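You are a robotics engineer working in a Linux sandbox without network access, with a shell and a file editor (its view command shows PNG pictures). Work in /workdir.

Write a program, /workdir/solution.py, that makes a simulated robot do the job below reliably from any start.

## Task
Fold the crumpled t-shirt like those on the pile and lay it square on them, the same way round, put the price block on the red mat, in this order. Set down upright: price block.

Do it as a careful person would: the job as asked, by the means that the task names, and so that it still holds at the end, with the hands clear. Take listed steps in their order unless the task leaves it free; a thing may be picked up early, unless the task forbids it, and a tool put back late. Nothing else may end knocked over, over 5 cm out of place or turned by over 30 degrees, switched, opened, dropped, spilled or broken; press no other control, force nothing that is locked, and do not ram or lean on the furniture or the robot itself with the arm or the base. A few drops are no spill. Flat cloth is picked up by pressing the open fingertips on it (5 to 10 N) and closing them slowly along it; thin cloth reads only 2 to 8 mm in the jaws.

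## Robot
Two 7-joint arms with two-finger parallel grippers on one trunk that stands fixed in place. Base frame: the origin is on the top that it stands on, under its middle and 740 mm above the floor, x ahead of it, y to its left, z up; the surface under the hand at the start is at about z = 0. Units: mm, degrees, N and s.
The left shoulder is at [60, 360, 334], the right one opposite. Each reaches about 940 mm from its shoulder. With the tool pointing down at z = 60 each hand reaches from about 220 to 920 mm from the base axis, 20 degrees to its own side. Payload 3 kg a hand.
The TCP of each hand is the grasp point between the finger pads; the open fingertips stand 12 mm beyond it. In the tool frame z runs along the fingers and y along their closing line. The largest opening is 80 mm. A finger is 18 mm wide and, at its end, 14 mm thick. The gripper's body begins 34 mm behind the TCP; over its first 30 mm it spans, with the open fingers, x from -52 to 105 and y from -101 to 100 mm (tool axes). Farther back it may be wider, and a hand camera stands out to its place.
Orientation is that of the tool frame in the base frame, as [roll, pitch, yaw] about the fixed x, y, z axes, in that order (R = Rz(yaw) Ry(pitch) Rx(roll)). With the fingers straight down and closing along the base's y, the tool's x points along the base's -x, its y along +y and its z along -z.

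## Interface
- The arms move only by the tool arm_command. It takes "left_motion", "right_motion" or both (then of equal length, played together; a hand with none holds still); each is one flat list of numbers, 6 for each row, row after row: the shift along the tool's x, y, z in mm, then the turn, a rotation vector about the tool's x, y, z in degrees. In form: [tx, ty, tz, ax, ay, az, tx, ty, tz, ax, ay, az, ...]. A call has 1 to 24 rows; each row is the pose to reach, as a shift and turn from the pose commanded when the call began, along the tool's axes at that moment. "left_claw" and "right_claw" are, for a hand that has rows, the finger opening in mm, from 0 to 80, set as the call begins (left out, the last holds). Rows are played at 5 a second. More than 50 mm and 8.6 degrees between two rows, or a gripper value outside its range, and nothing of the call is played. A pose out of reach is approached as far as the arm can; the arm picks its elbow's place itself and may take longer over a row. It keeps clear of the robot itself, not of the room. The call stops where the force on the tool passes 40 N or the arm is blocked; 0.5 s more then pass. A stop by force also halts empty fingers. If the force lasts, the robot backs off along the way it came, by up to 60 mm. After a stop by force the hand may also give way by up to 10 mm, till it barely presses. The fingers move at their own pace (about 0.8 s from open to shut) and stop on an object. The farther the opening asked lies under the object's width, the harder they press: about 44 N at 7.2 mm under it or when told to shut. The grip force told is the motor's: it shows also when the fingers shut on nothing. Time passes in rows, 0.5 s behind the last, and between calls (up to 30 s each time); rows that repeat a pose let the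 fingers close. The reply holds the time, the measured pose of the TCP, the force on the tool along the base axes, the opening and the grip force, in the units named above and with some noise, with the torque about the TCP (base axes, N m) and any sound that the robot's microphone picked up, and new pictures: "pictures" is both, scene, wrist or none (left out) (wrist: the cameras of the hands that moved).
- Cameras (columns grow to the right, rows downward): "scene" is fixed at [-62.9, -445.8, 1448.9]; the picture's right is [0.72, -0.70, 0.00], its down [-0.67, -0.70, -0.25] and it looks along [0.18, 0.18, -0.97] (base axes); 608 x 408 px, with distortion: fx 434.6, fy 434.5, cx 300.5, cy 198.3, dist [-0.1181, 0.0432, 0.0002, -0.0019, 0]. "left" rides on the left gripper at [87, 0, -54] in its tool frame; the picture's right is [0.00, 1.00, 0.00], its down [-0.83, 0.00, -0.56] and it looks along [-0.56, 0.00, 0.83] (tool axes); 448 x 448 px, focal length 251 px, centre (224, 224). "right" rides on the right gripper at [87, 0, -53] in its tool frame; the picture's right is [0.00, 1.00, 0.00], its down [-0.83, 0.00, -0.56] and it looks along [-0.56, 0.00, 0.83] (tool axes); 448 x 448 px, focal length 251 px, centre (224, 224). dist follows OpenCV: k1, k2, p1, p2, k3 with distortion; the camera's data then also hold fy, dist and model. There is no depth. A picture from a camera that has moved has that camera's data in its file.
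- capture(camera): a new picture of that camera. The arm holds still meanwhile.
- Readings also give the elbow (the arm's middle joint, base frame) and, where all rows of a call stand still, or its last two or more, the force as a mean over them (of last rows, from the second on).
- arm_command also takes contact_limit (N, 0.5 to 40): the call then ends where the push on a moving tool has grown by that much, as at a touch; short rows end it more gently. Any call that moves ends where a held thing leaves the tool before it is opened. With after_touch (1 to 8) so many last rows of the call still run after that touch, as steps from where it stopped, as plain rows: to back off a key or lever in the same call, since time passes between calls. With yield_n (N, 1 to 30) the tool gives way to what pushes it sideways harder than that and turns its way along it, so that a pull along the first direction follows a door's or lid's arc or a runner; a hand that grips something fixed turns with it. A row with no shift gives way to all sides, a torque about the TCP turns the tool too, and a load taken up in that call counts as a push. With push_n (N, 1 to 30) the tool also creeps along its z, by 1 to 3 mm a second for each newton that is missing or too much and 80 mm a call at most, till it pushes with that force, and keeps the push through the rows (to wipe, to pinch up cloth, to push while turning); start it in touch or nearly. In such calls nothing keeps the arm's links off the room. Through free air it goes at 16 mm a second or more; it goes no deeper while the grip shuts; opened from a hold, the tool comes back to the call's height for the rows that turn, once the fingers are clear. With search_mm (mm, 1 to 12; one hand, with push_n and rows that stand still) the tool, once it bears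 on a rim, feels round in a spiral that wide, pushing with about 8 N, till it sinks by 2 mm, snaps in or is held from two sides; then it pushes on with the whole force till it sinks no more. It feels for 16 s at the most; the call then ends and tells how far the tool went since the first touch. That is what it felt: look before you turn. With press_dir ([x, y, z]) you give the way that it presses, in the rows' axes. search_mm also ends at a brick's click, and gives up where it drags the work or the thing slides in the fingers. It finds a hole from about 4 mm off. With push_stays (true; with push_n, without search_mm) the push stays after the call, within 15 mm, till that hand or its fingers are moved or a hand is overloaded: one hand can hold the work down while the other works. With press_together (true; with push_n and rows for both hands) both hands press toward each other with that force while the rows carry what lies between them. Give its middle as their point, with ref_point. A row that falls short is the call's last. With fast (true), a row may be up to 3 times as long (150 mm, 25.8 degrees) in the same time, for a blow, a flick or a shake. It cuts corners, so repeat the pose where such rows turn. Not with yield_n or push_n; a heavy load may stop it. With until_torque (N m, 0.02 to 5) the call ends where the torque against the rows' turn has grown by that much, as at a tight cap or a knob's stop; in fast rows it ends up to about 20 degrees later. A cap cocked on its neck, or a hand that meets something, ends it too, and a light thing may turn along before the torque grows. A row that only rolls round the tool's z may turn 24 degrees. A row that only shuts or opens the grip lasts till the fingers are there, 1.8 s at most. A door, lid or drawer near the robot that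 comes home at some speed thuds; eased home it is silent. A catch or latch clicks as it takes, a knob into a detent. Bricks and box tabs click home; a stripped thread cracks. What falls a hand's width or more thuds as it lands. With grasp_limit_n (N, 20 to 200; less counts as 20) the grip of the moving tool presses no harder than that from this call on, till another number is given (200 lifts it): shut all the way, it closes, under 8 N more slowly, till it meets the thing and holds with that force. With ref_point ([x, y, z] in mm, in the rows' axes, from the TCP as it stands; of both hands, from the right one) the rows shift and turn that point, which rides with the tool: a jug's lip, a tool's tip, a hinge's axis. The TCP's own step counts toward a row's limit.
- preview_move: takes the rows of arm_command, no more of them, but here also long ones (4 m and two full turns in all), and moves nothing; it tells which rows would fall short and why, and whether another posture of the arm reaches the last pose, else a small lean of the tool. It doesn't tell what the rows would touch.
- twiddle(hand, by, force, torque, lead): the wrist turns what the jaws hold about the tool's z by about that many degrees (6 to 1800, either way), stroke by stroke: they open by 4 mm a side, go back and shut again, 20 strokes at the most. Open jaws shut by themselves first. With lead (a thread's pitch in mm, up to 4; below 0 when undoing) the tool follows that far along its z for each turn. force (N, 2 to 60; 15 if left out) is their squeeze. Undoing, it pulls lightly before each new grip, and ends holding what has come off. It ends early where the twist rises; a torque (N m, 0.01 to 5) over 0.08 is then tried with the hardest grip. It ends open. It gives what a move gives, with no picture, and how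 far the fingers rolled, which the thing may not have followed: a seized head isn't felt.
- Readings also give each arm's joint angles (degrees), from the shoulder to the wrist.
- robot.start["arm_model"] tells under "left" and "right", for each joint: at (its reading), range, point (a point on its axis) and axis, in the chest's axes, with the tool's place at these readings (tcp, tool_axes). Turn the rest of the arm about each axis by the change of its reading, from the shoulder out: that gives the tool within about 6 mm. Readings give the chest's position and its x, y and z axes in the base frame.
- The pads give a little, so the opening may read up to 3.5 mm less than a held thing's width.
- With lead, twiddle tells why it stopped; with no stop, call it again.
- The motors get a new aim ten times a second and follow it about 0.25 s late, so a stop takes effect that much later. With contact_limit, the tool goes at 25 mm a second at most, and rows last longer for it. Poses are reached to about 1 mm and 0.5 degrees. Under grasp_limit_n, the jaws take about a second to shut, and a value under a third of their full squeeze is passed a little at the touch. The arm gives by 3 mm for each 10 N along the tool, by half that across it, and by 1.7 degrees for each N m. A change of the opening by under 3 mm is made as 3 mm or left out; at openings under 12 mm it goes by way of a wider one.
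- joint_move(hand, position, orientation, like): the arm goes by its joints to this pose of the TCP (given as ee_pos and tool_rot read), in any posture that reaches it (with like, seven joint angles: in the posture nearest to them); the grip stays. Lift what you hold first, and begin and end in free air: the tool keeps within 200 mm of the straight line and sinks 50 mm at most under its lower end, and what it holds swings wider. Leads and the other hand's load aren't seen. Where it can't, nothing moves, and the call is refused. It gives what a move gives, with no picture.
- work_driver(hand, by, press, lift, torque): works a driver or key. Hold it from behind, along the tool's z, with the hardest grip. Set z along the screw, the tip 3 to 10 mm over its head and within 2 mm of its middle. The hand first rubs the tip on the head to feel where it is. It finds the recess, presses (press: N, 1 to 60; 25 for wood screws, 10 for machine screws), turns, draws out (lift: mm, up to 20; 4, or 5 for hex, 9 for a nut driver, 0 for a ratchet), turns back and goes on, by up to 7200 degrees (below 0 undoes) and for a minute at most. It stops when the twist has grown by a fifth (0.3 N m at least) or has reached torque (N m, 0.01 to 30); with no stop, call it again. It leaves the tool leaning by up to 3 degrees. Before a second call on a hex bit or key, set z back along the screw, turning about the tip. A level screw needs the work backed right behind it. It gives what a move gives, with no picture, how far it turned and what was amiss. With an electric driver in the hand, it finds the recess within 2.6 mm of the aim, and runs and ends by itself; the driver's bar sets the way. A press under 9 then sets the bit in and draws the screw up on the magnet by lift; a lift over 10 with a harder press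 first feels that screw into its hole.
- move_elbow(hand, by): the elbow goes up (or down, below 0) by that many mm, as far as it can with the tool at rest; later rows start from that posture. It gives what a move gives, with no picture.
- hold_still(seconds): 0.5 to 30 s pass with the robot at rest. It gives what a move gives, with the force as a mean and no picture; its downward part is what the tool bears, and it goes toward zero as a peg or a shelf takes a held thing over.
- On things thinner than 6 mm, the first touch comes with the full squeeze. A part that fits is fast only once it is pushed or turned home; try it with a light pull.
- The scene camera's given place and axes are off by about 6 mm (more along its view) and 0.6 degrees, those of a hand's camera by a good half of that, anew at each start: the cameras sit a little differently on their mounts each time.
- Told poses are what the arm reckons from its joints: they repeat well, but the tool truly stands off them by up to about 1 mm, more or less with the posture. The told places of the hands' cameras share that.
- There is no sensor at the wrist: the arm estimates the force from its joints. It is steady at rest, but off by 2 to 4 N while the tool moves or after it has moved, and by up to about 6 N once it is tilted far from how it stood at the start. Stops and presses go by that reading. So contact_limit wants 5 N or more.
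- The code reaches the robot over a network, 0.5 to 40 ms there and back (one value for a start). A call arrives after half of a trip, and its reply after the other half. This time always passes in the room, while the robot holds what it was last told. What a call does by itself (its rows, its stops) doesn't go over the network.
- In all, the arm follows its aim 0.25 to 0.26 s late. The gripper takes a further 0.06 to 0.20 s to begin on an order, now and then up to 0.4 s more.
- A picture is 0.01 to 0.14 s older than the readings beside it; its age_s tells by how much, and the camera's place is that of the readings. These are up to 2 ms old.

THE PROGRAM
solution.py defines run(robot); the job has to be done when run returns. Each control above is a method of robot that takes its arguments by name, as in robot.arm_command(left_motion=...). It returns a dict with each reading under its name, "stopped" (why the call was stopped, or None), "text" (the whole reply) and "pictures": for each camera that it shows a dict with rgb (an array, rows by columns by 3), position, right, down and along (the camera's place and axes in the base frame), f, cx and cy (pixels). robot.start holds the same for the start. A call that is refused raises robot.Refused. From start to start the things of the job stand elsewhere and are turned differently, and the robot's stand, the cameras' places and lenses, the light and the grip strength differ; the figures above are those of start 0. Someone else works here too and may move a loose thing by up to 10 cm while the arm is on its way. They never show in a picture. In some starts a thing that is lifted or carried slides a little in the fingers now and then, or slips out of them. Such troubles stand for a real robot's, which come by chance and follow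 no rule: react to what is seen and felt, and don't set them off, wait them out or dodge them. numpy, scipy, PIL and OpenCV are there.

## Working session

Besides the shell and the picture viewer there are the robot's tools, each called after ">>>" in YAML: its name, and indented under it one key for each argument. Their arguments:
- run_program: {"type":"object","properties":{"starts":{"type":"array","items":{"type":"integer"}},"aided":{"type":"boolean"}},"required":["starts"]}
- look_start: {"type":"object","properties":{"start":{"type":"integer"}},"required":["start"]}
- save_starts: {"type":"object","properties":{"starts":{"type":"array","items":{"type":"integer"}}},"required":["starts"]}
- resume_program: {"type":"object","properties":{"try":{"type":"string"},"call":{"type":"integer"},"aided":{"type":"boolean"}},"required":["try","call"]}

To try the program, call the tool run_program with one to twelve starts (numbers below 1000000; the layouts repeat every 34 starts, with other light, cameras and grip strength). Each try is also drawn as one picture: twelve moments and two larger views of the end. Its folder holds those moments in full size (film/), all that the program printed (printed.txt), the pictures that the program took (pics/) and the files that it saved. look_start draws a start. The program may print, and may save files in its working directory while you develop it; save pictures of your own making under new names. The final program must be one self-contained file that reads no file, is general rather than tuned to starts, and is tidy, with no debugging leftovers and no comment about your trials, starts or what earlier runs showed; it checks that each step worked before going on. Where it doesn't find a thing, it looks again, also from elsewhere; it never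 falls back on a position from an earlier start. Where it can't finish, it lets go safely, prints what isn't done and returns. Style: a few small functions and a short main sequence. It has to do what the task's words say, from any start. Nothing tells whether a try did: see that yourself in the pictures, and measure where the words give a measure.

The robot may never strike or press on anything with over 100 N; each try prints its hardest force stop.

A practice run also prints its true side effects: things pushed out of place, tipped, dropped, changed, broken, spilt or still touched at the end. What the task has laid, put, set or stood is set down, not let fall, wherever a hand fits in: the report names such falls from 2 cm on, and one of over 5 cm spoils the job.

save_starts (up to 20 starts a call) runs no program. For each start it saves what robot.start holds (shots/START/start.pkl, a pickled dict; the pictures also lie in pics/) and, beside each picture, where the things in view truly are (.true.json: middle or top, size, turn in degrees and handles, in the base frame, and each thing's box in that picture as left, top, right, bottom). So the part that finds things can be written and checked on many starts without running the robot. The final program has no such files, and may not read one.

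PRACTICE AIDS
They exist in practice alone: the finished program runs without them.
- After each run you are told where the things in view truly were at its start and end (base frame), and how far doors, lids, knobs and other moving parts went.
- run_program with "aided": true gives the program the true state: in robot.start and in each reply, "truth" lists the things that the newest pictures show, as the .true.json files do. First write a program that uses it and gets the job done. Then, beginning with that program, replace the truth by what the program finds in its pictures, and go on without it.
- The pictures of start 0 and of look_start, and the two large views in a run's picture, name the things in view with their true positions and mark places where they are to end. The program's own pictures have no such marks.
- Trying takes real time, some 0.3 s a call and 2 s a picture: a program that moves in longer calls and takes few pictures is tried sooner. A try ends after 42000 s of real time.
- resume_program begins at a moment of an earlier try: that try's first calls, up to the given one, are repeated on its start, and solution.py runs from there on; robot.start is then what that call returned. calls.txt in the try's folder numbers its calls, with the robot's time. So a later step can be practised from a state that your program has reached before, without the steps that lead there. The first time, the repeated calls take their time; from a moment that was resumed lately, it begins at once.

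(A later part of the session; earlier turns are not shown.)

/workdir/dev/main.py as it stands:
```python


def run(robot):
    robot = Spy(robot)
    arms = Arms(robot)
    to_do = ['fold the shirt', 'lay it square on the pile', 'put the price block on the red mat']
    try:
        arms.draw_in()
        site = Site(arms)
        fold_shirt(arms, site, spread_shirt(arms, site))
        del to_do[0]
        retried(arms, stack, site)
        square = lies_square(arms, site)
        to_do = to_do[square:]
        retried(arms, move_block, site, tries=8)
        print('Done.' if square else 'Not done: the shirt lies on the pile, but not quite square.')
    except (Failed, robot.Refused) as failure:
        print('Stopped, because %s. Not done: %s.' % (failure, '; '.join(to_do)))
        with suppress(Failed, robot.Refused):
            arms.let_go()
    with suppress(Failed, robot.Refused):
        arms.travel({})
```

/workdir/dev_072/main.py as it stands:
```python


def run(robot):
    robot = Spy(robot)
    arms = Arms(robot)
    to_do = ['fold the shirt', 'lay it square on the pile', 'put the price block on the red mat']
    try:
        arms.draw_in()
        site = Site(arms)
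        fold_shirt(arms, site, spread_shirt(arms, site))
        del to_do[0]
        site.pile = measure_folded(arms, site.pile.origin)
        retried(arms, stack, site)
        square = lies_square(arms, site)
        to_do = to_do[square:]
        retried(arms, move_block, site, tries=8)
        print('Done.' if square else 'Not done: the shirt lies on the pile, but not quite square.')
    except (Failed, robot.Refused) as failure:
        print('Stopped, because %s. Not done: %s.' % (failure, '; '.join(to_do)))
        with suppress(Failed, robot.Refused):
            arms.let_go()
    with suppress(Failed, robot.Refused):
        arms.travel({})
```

View /workdir/tmp/v.jpg

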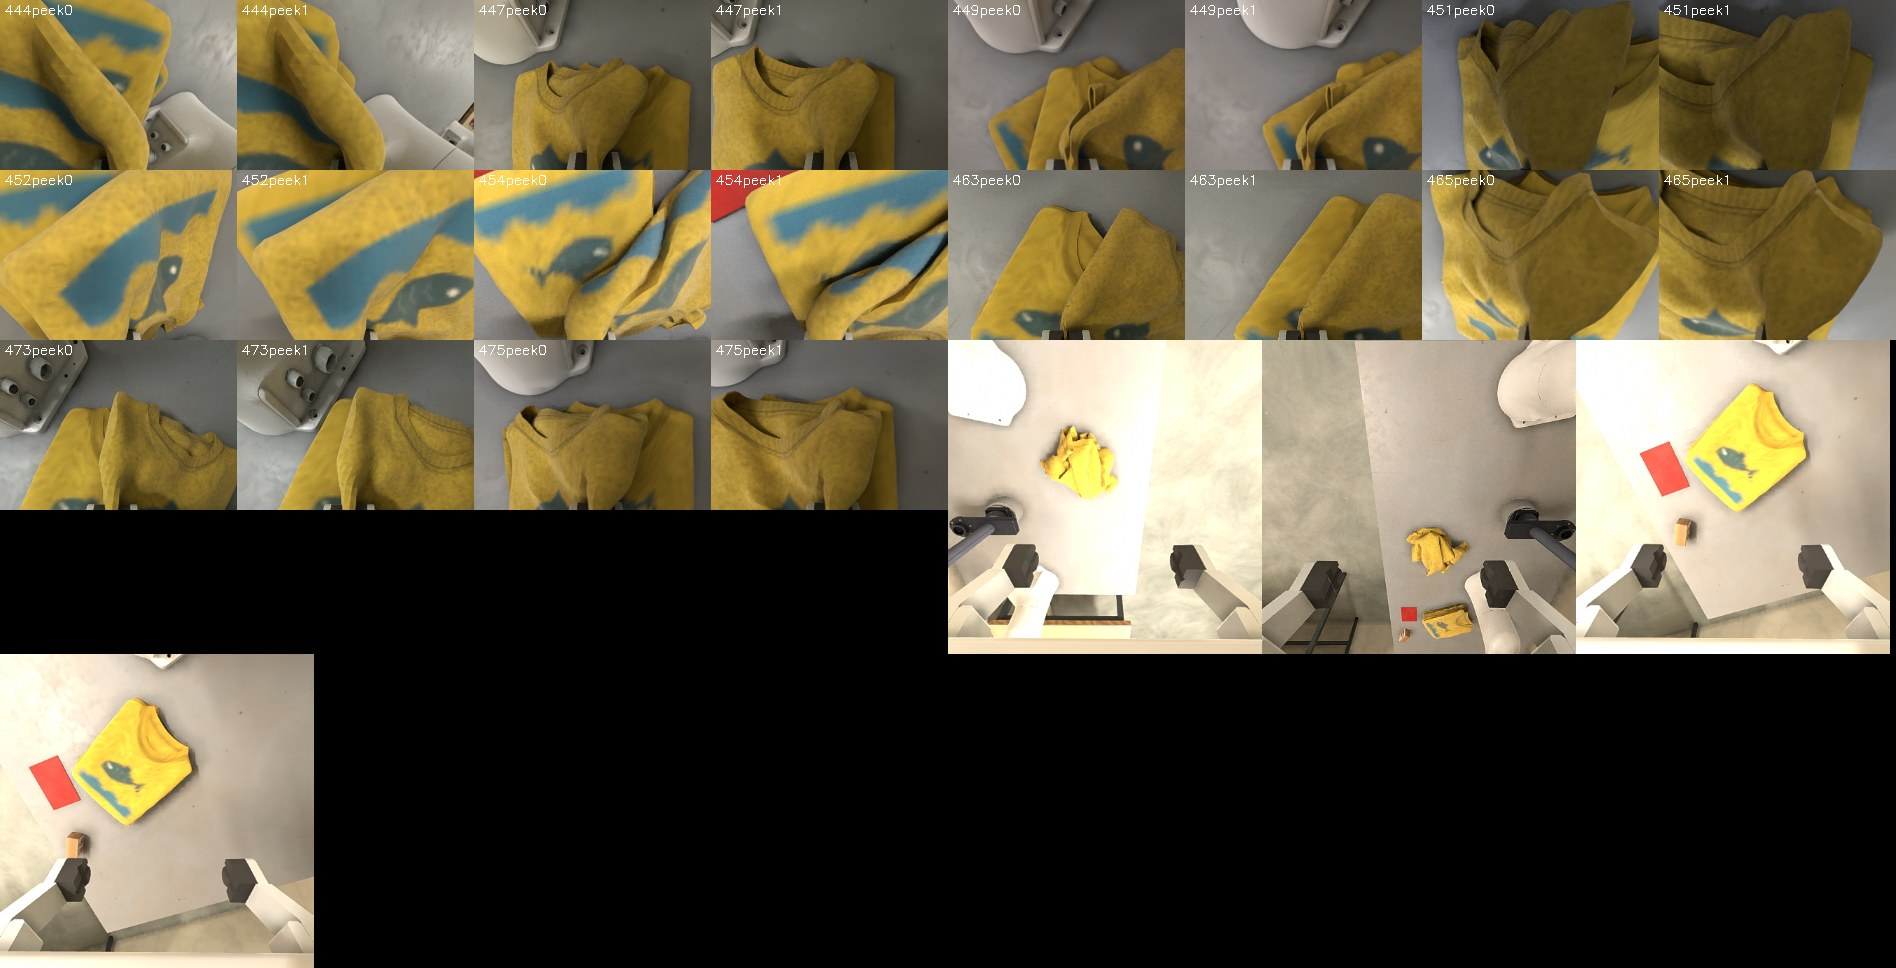

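```bash
cd /workdir; wc -l dev/a_geo.py dev/b_see.py dev/c_steps.py dev/main.py dev/h_log.py; cat dev/a_geo.py
```

```text
  408 dev/a_geo.py
  130 dev/b_see.py
  710 dev/c_steps.py
   22 dev/main.py
   51 dev/h_log.py
 1321 total
"""Fold the crumpled t-shirt, lay it on the pile, and put the price block on the red mat.

A station holds a pose for one hand or both. A hand's pose is (x, y, z, yaw, lean x, lean y): yaw is the heading that its
camera looks toward, the jaws close across it, and the fingers lean from straight down by so many degrees toward x and y.
"""
import re
from contextlib import suppress
from itertools import permutations, product

import cv2
import numpy as np
from numpy.linalg import norm
from scipy import ndimage
from scipy.optimize import least_squares
from scipy.spatial.transform import Rotation

HANDS = ('left', 'right')
SIDE = {'left': 1, 'right': -1}
SHOULDER = {hand: np.array([60.0, 360.0 * SIDE[hand]]) for hand in HANDS}
POLE = np.zeros(2)      # the camera pole on the robot's trunk
TIP = 12                # mm from the TCP to the fingertips
CLOTH = 1.2             # the least opening that shut jaws show with cloth in them
UPPER, FORE = 326.6, 392.8          # lengths of the upper arm and the forearm
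KINKS = (14.6, 12.1)                # how far each of them is cranked, in degrees
# The joint angles to keep within; the second keeps the elbows from reaching far behind the robot.
JOINTS = np.array([(-150, 150), (-52, 90), (-1, 1), (60, 164), (-1, 1), (-20, 170), (-200, 110)]).T
# Balls that enclose a hand, in its tool frame, and the radii of these and of the balls on the wrist and forearm.
HAND = np.array([(0, -68, -67), (0, 68, -67), (82, 0, -60), (0, 0, -67), (0, 0, -135), (0, 0, -215)])
RADII = np.array([40, 40, 35, 42, 52, 62, 62, 55, 58, 66, 80])
# The rim of the gripper's body, where it begins behind the fingers.
BODY = np.array([(x, y, -34) for x in (-45, 0, 45) for y in (-101, -50, 0, 50, 101)] + [(105, y, -34) for y in (-25, 25)])
AHEAD = 675                         # no part of an arm goes farther ahead than this,
ROOM = {'behind': -255}             # nor farther back than this, unless the table itself does
GAP = -166                          # the middle of the gap between the pole and the right arm's foot
TABLE = (740, 1040)                 # the table's depth, and how far to the side it is used
PADS = np.array([0, 31.5, 104.9])           # the finger pads' place before a rightly mounted hand camera
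FINGER_ROW = 284        # the hand's own fingers fill a wrist picture from this row on
# The feet of the pole and of the arms, as circles.
FEET = [((0, 0), 50)] + [((x, y * side), radius) for x, y, radius in ((60, 360, 73), (60, 435, 18), (-20, 360, 84)) for side in (1, -1)]
# Colours, as lowest hue, highest hue and least saturation.
YELLOW, PRINT, WOOD, RED = (36, 65, 0.42), (150, 215, 0.2), (14, 35, 0.22), (345, 372, 0.4)
BLOCK, MAT = (60, 30, 34), (110, 75, 3)     # length, width and height
FLAT = np.array([437, 322])                 # the flat shirt with its collar, without its sleeves
STRIP = 425                                 # the length of the shirt with both sides folded in
# Directions to tow the folded shirt in, counted from its collar; how ill it keeps its shape in each;
# and how far to the left of its middle its drag then acts.
PULLS = (-180, -152, -140, -120, -87, -70, 0, 70, 87, 120, 135, 152, 180)
HARM = (20, 0, 9, 25, 25, 110, 300, 110, 45, 45, 5, 0, 20)
DRAG = (3, 12, 12, 2, -2, -2, 0, 2, 2, 0, -5, -3, 3)
RIM = np.array([p for p in product(np.linspace(-0.5, 0.5, 9), repeat=2) if max(map(abs, p)) == 0.5])


class Failed(Exception):
    """A step did not work."""


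# ---------------------------------------------------------------- geometry

def first(option):
    return option[0]


def way(angle):
    return np.array([np.cos(np.radians(angle)), np.sin(np.radians(angle))])


def heading(vector):
    return np.degrees(np.arctan2(vector[1], vector[0]))


def wrap(angle):
    return (angle + 180) % 360 - 180


class Frame:
    """Axes on the table: s runs toward the heading `angle`, t to the left of it."""

    def __init__(self, origin, angle):
        self.origin, self.angle = np.array(origin, float), angle
        self.axes = np.array([way(angle), way(angle + 90)])

    def at(self, s, t=0.0):
        return self.origin + np.array([s, t]) @ self.axes

    def of(self, points):
        return (points - self.origin) @ self.axes.T


def route(start, goal, bend=None, count=8):
    """Frames from one frame to another, on a curve that leans toward the place `bend`."""
    bend = (start.origin + goal.origin) / 2 if bend is None else bend
    return [Frame((1 - k) ** 2 * start.origin + 2 * k * (1 - k) * bend + k ** 2 * goal.origin,
                  start.angle + k * wrap(goal.angle - start.angle)) for k in np.linspace(0, 1, count)]


def cramp(places, least):
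    """How much nearer than `least` these places for a hand are to the pole or an arm's foot."""
    return np.maximum(least - norm(np.array(places)[:, None] - [POLE, *SHOULDER.values()], axis=2), 0).sum()


def rotation(pose):
    upright = Rotation.from_euler('xz', pose[..., [3, 3]] * [0, 1] + 180, degrees=True)
    return Rotation.from_rotvec(pose[..., [5, 4, 4]] * [1, -1, 0], degrees=True) * upright


def shifted(station, by):
    return {hand: pose + np.r_[by, 0, 0, 0] for hand, pose in station.items()}


def raised(station, by):
    return shifted(station, (0, 0, by))


def backed(pose, by):
    """The pose drawn back along the fingers."""
    return pose - np.r_[rotation(pose).apply([0, 0, by]), 0, 0, 0]


def apart(a, b):
    """How far two poses are apart, counted in steps of 12 mm or 4 degrees."""
    return max(norm(a[:3] - b[:3]) / 12, np.degrees((rotation(a).inv() * rotation(b)).magnitude()) / 4)


def wrist_turn(hand, xy, yaw):
    """The yaw equal to `yaw` that lies nearest the middle of the wrist's range at xy."""
    middle = heading(xy - SHOULDER[hand]) - 45 * SIDE[hand]
    return middle + wrap(yaw - middle)


def ring(point, centre, least, most=np.inf):
    """The nearest place to `point` that is between least and most from `centre`."""
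    distance = norm(point - centre) + 1e-9
    return centre + (point - centre) * np.clip(distance, least, most) / distance


def skeleton(hand, poses):
    """For each pose, roughly: the joint angles with the elbow straight up, and the middles of the arm's balls."""
    tool, shoulder = rotation(poses).as_matrix(), np.r_[SHOULDER[hand], 334]
    balls = poses[:, None, :3] + HAND @ tool.transpose(0, 2, 1)
    top = poses[:, :3] - 207 * tool[:, :, 2] - shoulder
    turn = heading(top.T)
    pitch = heading([-tool[:, 2, 2], (tool[:, :2, 2].T * way(turn)).sum(axis=0)])
    wrist = np.array([norm(top[:, :2], axis=1), top[:, 2]]) - 88 * way(pitch)
    reach = np.clip(norm(wrist, axis=0), 100, 715)
    lift = heading(wrist) + np.degrees(np.arccos((UPPER ** 2 + reach ** 2 - FORE ** 2) / (2 * UPPER * reach)))
    bend = np.degrees(np.arccos((reach ** 2 - UPPER ** 2 - FORE ** 2) / (2 * UPPER * FORE))) + sum(KINKS) + reach - norm(wrist, axis=0)
    tilt, elbow = 90 - KINKS[0] - lift, UPPER * way(lift)
    arm = []
    for part, inward in ((0, 0), (0.05, 70), (0.3, 35), (0.6, 0), (1, 0)):
        out, up = wrist + part * (elbow - wrist)
        arm.append(shoulder + np.r_[out * way(turn) + inward * way(turn - 90 * SIDE[hand]), [up]].T)
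    joints = [-SIDE[hand] * turn, tilt, 0 * turn, bend, 0 * turn, 180 - pitch - tilt - bend, SIDE[hand] * (poses[:, 3] - turn)]
    return np.transpose(joints), np.hstack([balls, np.stack(arm, axis=1)])


def faults(poses, pile=None):
    """For rows of poses: how far, in mm, the arms would pass each of their limits or cut into each other or what is round them."""
    parts, bodies = [], []
    for hand, rows in poses.items():
        joints, balls = skeleton(hand, np.atleast_2d(rows))
        parts += [2.5 * abs(joints - np.clip(joints, *JOINTS)), 3 * (RADII + 15 - balls[..., 2]), 3 * (RADII + balls[..., 0] - AHEAD),
                  RADII - balls[..., 0] + ROOM['behind'], RADII + 35 - norm(balls[..., :2] - POLE, axis=-1)]
        parts += [np.minimum(RADII + (80 if owner == hand else 94) - norm(balls[..., :2] - foot, axis=-1), 430 - balls[..., 2])
                  for owner, foot in SHOULDER.items()]
        if pile:
            parts.append(3 * (RADII + 10 - norm(np.maximum([pile.gap(balls[..., :2]), balls[..., 2] - pile.top - 9], 0), axis=0)))
        bodies.append(balls)
    if len(bodies) == 2:
        parts.append((RADII[:, None] + RADII + 35 - norm(bodies[0][:, :, None] - bodies[1][:, None], axis=-1)).max(axis=2))
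    return np.maximum(np.hstack(parts), 0)


def strain(poses, pile=None):
    return norm(faults(poses, pile), axis=1).max()


def eased(stations, level=0, pile=None, steady=1):
    """The stations with the hands leaned as little and as evenly as frees them of strain.

    At the first `level` stations no lean along a closing line is added, so that both fingertips still reach the table.
    The more `steady`, the less the lean across that line changes; such a change twists the cloth in the jaws.
    """
    plain = np.array([list(station.values()) for station in stations])
    axes = np.stack([way(plain[..., 3] + quarter) for quarter in (0, 90)])
    axes[1, :, :level] = 0

    def posed(leans):
        added = np.einsum('...sha,axsh->...shx', leans, axes)
        return plain + np.concatenate([np.zeros(added.shape[:-1] + (4,)), added], axis=-1)

    def misfits(rows):
        leans = rows.reshape(len(rows), len(plain), -1, 2)
        poses = posed(leans).reshape(-1, *plain.shape[1:])
        parts = faults(dict(zip(stations[0], poses.transpose(1, 0, 2))), pile), leans * [0.5, 1.2], np.diff(leans, axis=1) * [steady, 1]
        return np.hstack([part.reshape(len(rows), -1) for part in parts])

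    size = 2 * plain[..., 0].size
    best = least_squares(lambda x: misfits(x[None])[0], np.zeros(size), lambda x: (misfits(x + np.eye(size)) - misfits(x[None])).T,
                         bounds=(-42, 42), x_scale=10, ftol=0.003, max_nfev=15).x
    return [dict(zip(stations[0], poses)) for poses in posed(best.reshape(len(plain), -1, 2))]


def leaned(station):
    return eased([station])[0]


def divided(stations, step):
    """Rows through the stations (each a pose for every hand), at most `step` mm and 8 degrees apart."""
    rows = []
    for a, b in zip(stations, stations[1:]):
        count = max(max(norm(b[h][:3] - a[h][:3]) / step, norm(b[h][3:] - a[h][3:]) / 7.5, 1) for h in b)
        count = int(np.ceil(count))
        rows += [{h: a[h] + (b[h] - a[h]) * i / count for h in b} for i in range(1, count + 1)]
    return rows


def swing(hand, start, goal):
    """Poses on the way that a hand takes round its shoulder when the arm goes by its joints."""
    ends = [pose[:2] - SHOULDER[hand] for pose in (start, goal)]
    poses = np.linspace(start, goal, 16)
    poses[:, :2] = SHOULDER[hand] + (np.linspace(*map(norm, ends), 16) * way(np.linspace(*map(heading, ends), 16))).T
    return poses


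def stops(hand, start, goal):
    """The poses that take a hand to the goal. An arc that is wide, or bulges toward a wall ahead, is cut into smaller ones."""
    arc = swing(hand, start, goal)
    fronts = (skeleton(hand, arc)[1][..., 0] + RADII).max(axis=1)
    bulge = fronts - max(fronts[0], fronts[-1], AHEAD - 50)
    if bulge.max() < 12 and norm(arc[8, :2] - (start[:2] + goal[:2]) / 2) < 180 or norm(start[:2] - goal[:2]) < 120:
        return [goal]
    middle = leaned({hand: arc[8] - [max(bulge[8], 0), 0, 0, 0, 0, 0]})[hand]
    return stops(hand, start, middle) + stops(hand, middle, goal)


def rest(hand):
    return np.array([330, 640 * SIDE[hand], 480, -90 * SIDE[hand], 0, 15 * SIDE[hand]], float)


def over(station, by=100):
    """The station raised, its hands drawn away from each other, from the pole and from the other arm's foot."""
    station = raised(station, by)
    middle, spread = np.mean([pose[:2] for pose in station.values()], axis=0), 100 * (len(station) - 1)
    for _, (hand, pose) in product(range(3), station.items()):
        pose[:2] = ring(ring(ring(pose[:2], middle, spread), SHOULDER[hand] * [1, -1], 300), POLE, 215)
    return leaned(station)


# ---------------------------------------------------------------- the arms

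class Arms:
    def __init__(self, robot):
        self.robot, self.reading, self.claws = robot, robot.start, {}
        self.mounts = {hand: mount_error(robot.start['pictures'][hand]) for hand in HANDS}

    def shots(self, hands=HANDS):
        """A picture from each of the hands, with its camera's place put right."""
        pictures = [self.robot.capture(camera=hand)['pictures'][hand] for hand in hands]
        return [{**p, 'position': p['position'] + self.mounts[hand] @ np.array([p['right'], p['down'], p['along']])}
                for hand, p in zip(hands, pictures)]

    def pose(self, hand):
        turn = Rotation.from_euler('xyz', self.reading[hand + '_tool_rot'], degrees=True)
        fingers = turn.apply([0, 0, 1])
        lean = way(heading(fingers)) * np.degrees(np.arccos(np.clip(-fingers[2], -1, 1)))
        upright = Rotation.from_rotvec([-lean[1], lean[0], 0], degrees=True) * turn
        place = np.array(self.reading[hand + '_ee_pos'], float)
        return np.r_[place, wrist_turn(hand, place[:2], heading(upright.apply([-1, 0, 0]))), lean]

    def poses(self, hands=HANDS):
        return {hand: self.pose(hand) for hand in hands}

    def opening(self, hand):
        return self.reading[hand + '_opening']

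    def shut(self):
        return [hand for hand in HANDS if self.claws.get(hand + '_claw') == 0]

    def holds(self, hand):
        return hand in self.shut() and self.opening(hand) >= CLOTH

    def motions(self, rows):
        """The rows as arm_command takes them: shifts and turns along the tools' present axes."""
        result = {}
        for hand, now in self.poses(rows[0]).items():
            back = rotation(now).inv()
            shifts = back.apply([row[hand][:3] - now[:3] for row in rows])
            turns = np.array([(back * rotation(row[hand])).as_rotvec(degrees=True) for row in rows])
            for last, turn in zip(turns, turns[1:]):
                if norm(turn - last) > 180:
                    turn -= 360 * turn / norm(turn)
            result[hand + '_motion'] = np.hstack([shifts, turns]).ravel().tolist()
        return result

    def shortfall(self, stations):
        """How far the arms would fall short of the stations, in mm or in thirds of a degree."""
        some = [stations[i] for i in np.unique(np.linspace(0, len(stations) - 1, 24).round().astype(int))]
        text = self.robot.preview_move(**self.motions(some))['text']
        misses = [max(float(mm), 3 * float(turn), 1) for mm, turn in re.findall(r'short by ([\d.]+) mm and ([\d.]+)', text)]
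        return max(misses, default=np.inf) if 'short' in text else 0

    def play(self, rows, claw=None, **options):
        """Play the rows; tell whether the hands got to the last one."""
        claws = {} if claw is None else {
            hand + '_claw': float(min(width, 80)) for hand, width in zip(rows[0], np.broadcast_to(claw, len(rows[0])))}
        self.claws.update(claws)
        for start in range(0, len(rows), 24):
            part = rows[start:start + 24]
            self.reading = self.robot.arm_command(**self.motions(part), **claws, **options)
            if self.reading['stopped'] or any(apart(self.pose(h), pose) > 1 for h, pose in part[-1].items()):
                return False
        return True

    def move(self, stations, step=45, **options):
        if not self.play(divided([self.poses(stations[0])] + stations, step), **options):
            raise Failed('an arm did not get there: %s' % (self.reading['stopped'] or 'out of reach'))

    def travel(self, goal):
        """Take the hands to the goal one at a time, by their joints. One that has no goal, or is in the way, goes to rest."""
        goal = {hand: goal.get(hand, rest(hand)) for hand in HANDS}
        orders = [[(a, a_to), (b, b_to), (b, goal[b]), (a, goal[a])] for a, b in permutations(HANDS)
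                  for a_to, b_to in ((goal[a], goal[b]), (rest(a), goal[b]), (rest(a), rest(b)))]
        for order in sorted(orders, key=self.crowding):
            with suppress(self.robot.Refused):
                if all(self.reach(hand, pose) for hand, pose in order):
                    return
        raise Failed('there is no free way for the arms')

    def draw_in(self):
        """Bring a hand that is far out in toward its shoulder, so that it sweeps no wide arc."""
        for hand, pose in self.poses().items():
            if norm(pose[:2] - SHOULDER[hand]) > 480:
                with suppress(self.robot.Refused):
                    self.reach(hand, np.r_[ring(pose[:2], SHOULDER[hand], 0, 430), max(pose[2], 400), pose[3], 0, 0])

    def crowding(self, order):
        now, total = self.poses(), 0
        for hand, pose in order:
            if abs(pose - now[hand]).max() > 3:
                legs = [now[hand], *stops(hand, now[hand], pose)]
                arc = np.vstack([swing(hand, *leg) for leg in zip(legs, legs[1:])])
                total += 5 + strain({**{h: np.tile(p, (len(arc), 1)) for h, p in now.items()}, hand: arc})
            now[hand] = pose
        return total

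    def reach(self, hand, pose):
        """Go to the pose by the joints; tell whether the hand got there."""
        for stop in stops(hand, self.pose(hand), pose):
            if abs(stop - self.pose(hand)).max() > 3:
                self.reading = self.robot.joint_move(
                    hand=hand, position=stop[:3].tolist(), orientation=rotation(stop).as_euler('xyz', degrees=True).tolist(),
                    like=skeleton(hand, stop[None])[0][0].tolist())
                if 'force' in (self.reading['stopped'] or ''):
                    raise Failed('the %s arm has met something' % hand)
        return abs(pose - self.pose(hand)).max() < 8

    def jaws(self, hands, width, **options):
        self.play([self.poses(hands)], claw=width, **options)

    def let_go(self):
        """Lower what a hand still holds until it touches, open the jaws and lift the hands."""
        holding = list(filter(self.holds, HANDS))
        for z, options in ((140, {}), (20, {'contact_limit': 8})) if holding else ():
            now = self.poses(holding)
            low = leaned({hand: np.r_[pose[:2], min(pose[2], z), pose[3:]] for hand, pose in now.items()})
            self.play(divided([now, low], 30), **options)
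        low = {hand: pose for hand, pose in self.poses().items() if pose[2] < 200}
        if low:
            self.play([raised(low, 3)] * 4 + [raised(low, 35)], claw=[self.opening(hand) + 20 for hand in low])
            self.play(divided([self.poses(low), over(low)], 35), claw=80)
        self.jaws(HANDS, 80)

    def start_on(self, ways):
        """Hover over the start of the easiest of the ways that the arms can follow, and return its stations."""
        least, best = 8.5, None
        for _, stations in sorted(ways, key=first)[:6]:
            with suppress(Failed):
                self.travel(over(stations[0]))
                short = self.shortfall(stations + [over(stations[-1])])
                if short == 0:
                    return stations
                if short < least:
                    least, best = short, stations
        if best is None:
            raise Failed('the arms cannot reach there')
        self.travel(over(best[0]))
        return best


def ways_along(tracks, pile, level=1, steady=1, most=70):
    """The ways to share out tracks among the hands; each is a measure of its effort and a list of stations.

    A track is a list of (x, y, z, closing direction, lean toward it). At its first `level` points both fingertips touch down.
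    No way strains the arms more than `most`.
    """
    options = []
    for hands, flips in product(permutations(HANDS, len(tracks)), product((90, -90), repeat=len(tracks))):
        yaws = [wrist_turn(h, t[0][:2], t[0][3] + flip) - t[0][3] for h, t, flip in zip(hands, tracks, flips)]
        stations = eased([{h: np.r_[p[:3], p[3] + yaw, p[4] * way(p[3])] for h, p, yaw in zip(hands, points, yaws)}
                          for points in zip(*tracks)], level, pile, steady)
        rows = divided([over(stations[0])] + stations + [over(stations[-1])], 30)
        rows = {hand: np.array([row[hand] for row in rows]) for hand in hands}
        worst = strain(rows, pile)
        effort = worst + sum(norm(stations[0][h][4:]) + norm(rows[h][:, 4:], axis=1).max()
                             + 0.04 * norm(rows[h][0, :2] - SHOULDER[h]) for h in hands) / 2
        options.append((effort, worst, stations))
    log('  ways', [(list(o[2][0])[0][0], round(o[0]), round(o[1])) for o in sorted(options, key=first)[:3]], why(min(options, key=first)[2], pile))
    return [(effort, stations) for effort, worst, stations in options if worst < most]
```

```bash
cd /workdir; cat dev/b_see.py
```

```text
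# ---------------------------------------------------------------- seeing

def balanced(picture):
    """The picture's colours as floats, with the grey of the table made neutral."""
    rgb = picture['rgb'].astype(np.float32) + 1
    grey = rgb[:FINGER_ROW][(rgb.min(2) > 0.75 * rgb.max(2))[:FINGER_ROW]]
    white = np.median(grey, axis=0) if len(grey) > 2000 else np.ones(3, np.float32)
    return rgb * (white.mean() / white / 256)


def project(picture, points):
    offset = points - np.array(picture['position'])
    depth = np.maximum(offset @ np.array(picture['along']), 1e-3)
    return [(picture['f'] * (offset @ np.array(picture[axis])) / depth + picture[centre]).astype(np.float32)
            for axis, centre in (('right', 'cx'), ('down', 'cy'))]


def mount_error(picture):
    """How far a hand's camera sits from its told place, along its own axes, going by the pads of the open jaws."""
    light = np.log(5 + cv2.GaussianBlur(picture['rgb'].astype(np.float32).mean(axis=2), None, 0.8))
    pads = []
    for half in (light, light[:, ::-1]):
        tip, face = np.clip(-np.gradient(half, axis=0), -0.2, 0.2), np.clip(np.gradient(half, axis=1), -0.2, 0.2)
        fit = sum(tip[282:322, 105 - k:150 - k] + face[283 + k:323 + k, 105:150] for k in range(10, 27))
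        pads.append(np.add(np.unravel_index(cv2.GaussianBlur(fit, None, 1).argmax(), fit.shape), (282, 105)) - 223.5)
    (row_a, column_a), (row_b, column_b) = pads
    seen = np.array([column_a - column_b, row_a + row_b, 2 * picture['f']]) * 40 / -(column_a + column_b)
    return (PADS - seen) * (norm(PADS - seen) < 12)


class Plan:
    """Wrist pictures laid flat on a grid round `centre`, each cell from the camera that sees it most steeply."""

    def __init__(self, pictures, centre, half, cell=2.0, z=3.0):
        self.cell, self.pictures = cell, pictures
        axes = [np.arange(-extent, extent, cell) for extent in np.broadcast_to(half, 2)]
        self.xy = np.stack(np.meshgrid(*axes, indexing='ij'), axis=-1) + centre
        self.rgb, least = np.zeros(self.xy.shape[:2] + (3,), np.float32), np.full(self.xy.shape[:2], np.inf)
        for picture in pictures:
            rgb, seen = self.laid(picture, balanced(picture), z)
            slant = norm(self.xy - picture['position'][:2], axis=2) / picture['position'][2]
            better = seen & (slant < least)
            self.rgb[better], least[better] = rgb[better], slant[better]
        self.seen = np.isfinite(least)
        self.hue, self.saturation, self.value = cv2.split(cv2.cvtColor(self.rgb, cv2.COLOR_RGB2HSV))

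    def laid(self, picture, image, z):
        u, v = project(picture, np.dstack([self.xy, np.broadcast_to(z, self.xy.shape[:2])]))
        return cv2.remap(image, u, v, cv2.INTER_LINEAR), (u > 0) & (u < image.shape[1] - 1) & (v > 0) & (v < FINGER_ROW)

    def colour(self, low, high, saturation):
        return ((self.hue - low) % 360 < high - low) & (self.saturation > saturation) & (self.value > 0.05)

    def printed(self):
        return self.colour(*PRINT)

    def cloth(self):
        yellow = self.colour(*YELLOW)
        near = ndimage.distance_transform_edt(~yellow) * self.cell < 25
        return ndimage.binary_fill_holes(ndimage.binary_closing(yellow | (self.printed() & near)))

    def blobs(self, mask, least):
        """The mask's connected parts of at least `least` square mm, largest first."""
        labels, count = ndimage.label(ndimage.binary_opening(mask))
        parts = sorted((labels == k for k in range(1, count + 1)), key=np.sum, reverse=True)
        return [part for part in parts if part.sum() * self.cell ** 2 >= least]

    def nearest(self, mask, place, least):
        """The part of the mask, of at least `least` square mm, whose middle is nearest to `place`."""
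        parts = self.blobs(mask, least)
        if not parts:
            raise Failed('it is not where it was seen before')
        return min(parts, key=lambda part: norm(self.xy[part].mean(axis=0) - place))

    def heights(self, top=90):
        """The height of every cell, from the parallax between the first two pictures."""
        greys = [np.log(balanced(picture)[:, :, :2].mean(axis=2)) for picture in self.pictures[:2]]
        fine = [np.tanh(12 * (cv2.GaussianBlur(g, None, 0.7) - cv2.GaussianBlur(g, None, 3))) for g in greys]
        levels, window, scores = np.arange(-6.0, top, 1.5), 5 / self.cell, []
        for z in levels:
            a, b = (self.laid(picture, image, z)[0] for picture, image in zip(self.pictures, fine))
            ab, aa, bb = (cv2.GaussianBlur(term, None, window) for term in (a * b, a * a, b * b))
            scores.append(ab / np.sqrt(aa * bb + 1e-6))
        return ndimage.median_filter(levels[np.argmax(scores, axis=0)], 3)

    def lobes(self, mask):
        """The parts that stick out of the mask's rounded bulk."""
        core = ndimage.distance_transform_edt(mask) * self.cell >= 50
        beyond = ndimage.distance_transform_edt(~core) * self.cell - 50
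        return [(part, self.xy[part & (beyond > beyond[part].max() / 2)].mean(axis=0))
                for part in self.blobs(mask & (beyond > 4), 300)]


def front_edge(pictures):
    """How far ahead the table ends: where the colour changes most along a line across it."""
    plan = Plan(pictures, (530, 0), (210, 200), z=0)
    steps = norm(np.median(np.diff(np.log(cv2.GaussianBlur(plan.rgb, None, 1) + 0.02), axis=0), axis=1), axis=1)
    log('front', [(plan.xy[i, 0, 0] + 1, round(float(steps[i]), 3)) for i in np.argsort(-steps) if steps[i] == steps[max(0, i - 6):i + 7].max()][:3])
    return plan.xy[steps.argmax(), 0, 0] + 1


def box(points):
    """The smallest rectangle round the points: a frame at its middle along its longer side, its length and width."""
    centre, size, angle = cv2.minAreaRect(points.astype(np.float32))
    return Frame(centre, angle + 90 * (size[1] > size[0])), max(size), min(size)


def hem_frame(points, angle, depth, cell=2.0):
    """A frame in the middle of the cloth's square end, facing about `angle`; its width, and how square it is."""
    best = None
    for turn in np.arange(-40, 40.5, 0.5):
        frame = Frame((0, 0), angle + turn)
        st = frame.of(points)
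        start = np.partition(st[:, 0], 20)[20]
        across = st[st[:, 0] < start + depth, 1]
        low, high = np.percentile(across, [0.3, 99.7])
        fill = len(across) * cell ** 2 / (depth * (high - low + 2 * cell))
        if best is None or fill > best[2]:
            best = Frame(frame.at(start, (low + high) / 2), frame.angle), high - low + 2 * cell, fill
    return best


def edge(st, along, at, sign, band=10):
    """How far the points st reach toward `sign` across the axis `along`, at the place `at` on that axis."""
    near = st[abs(st[:, along] - at) < band, 1 - along]
    if not len(near):
        raise Failed('the shirt does not lie as expected')
    return sign * (np.percentile(sign * near, 99.5) + 1)
```

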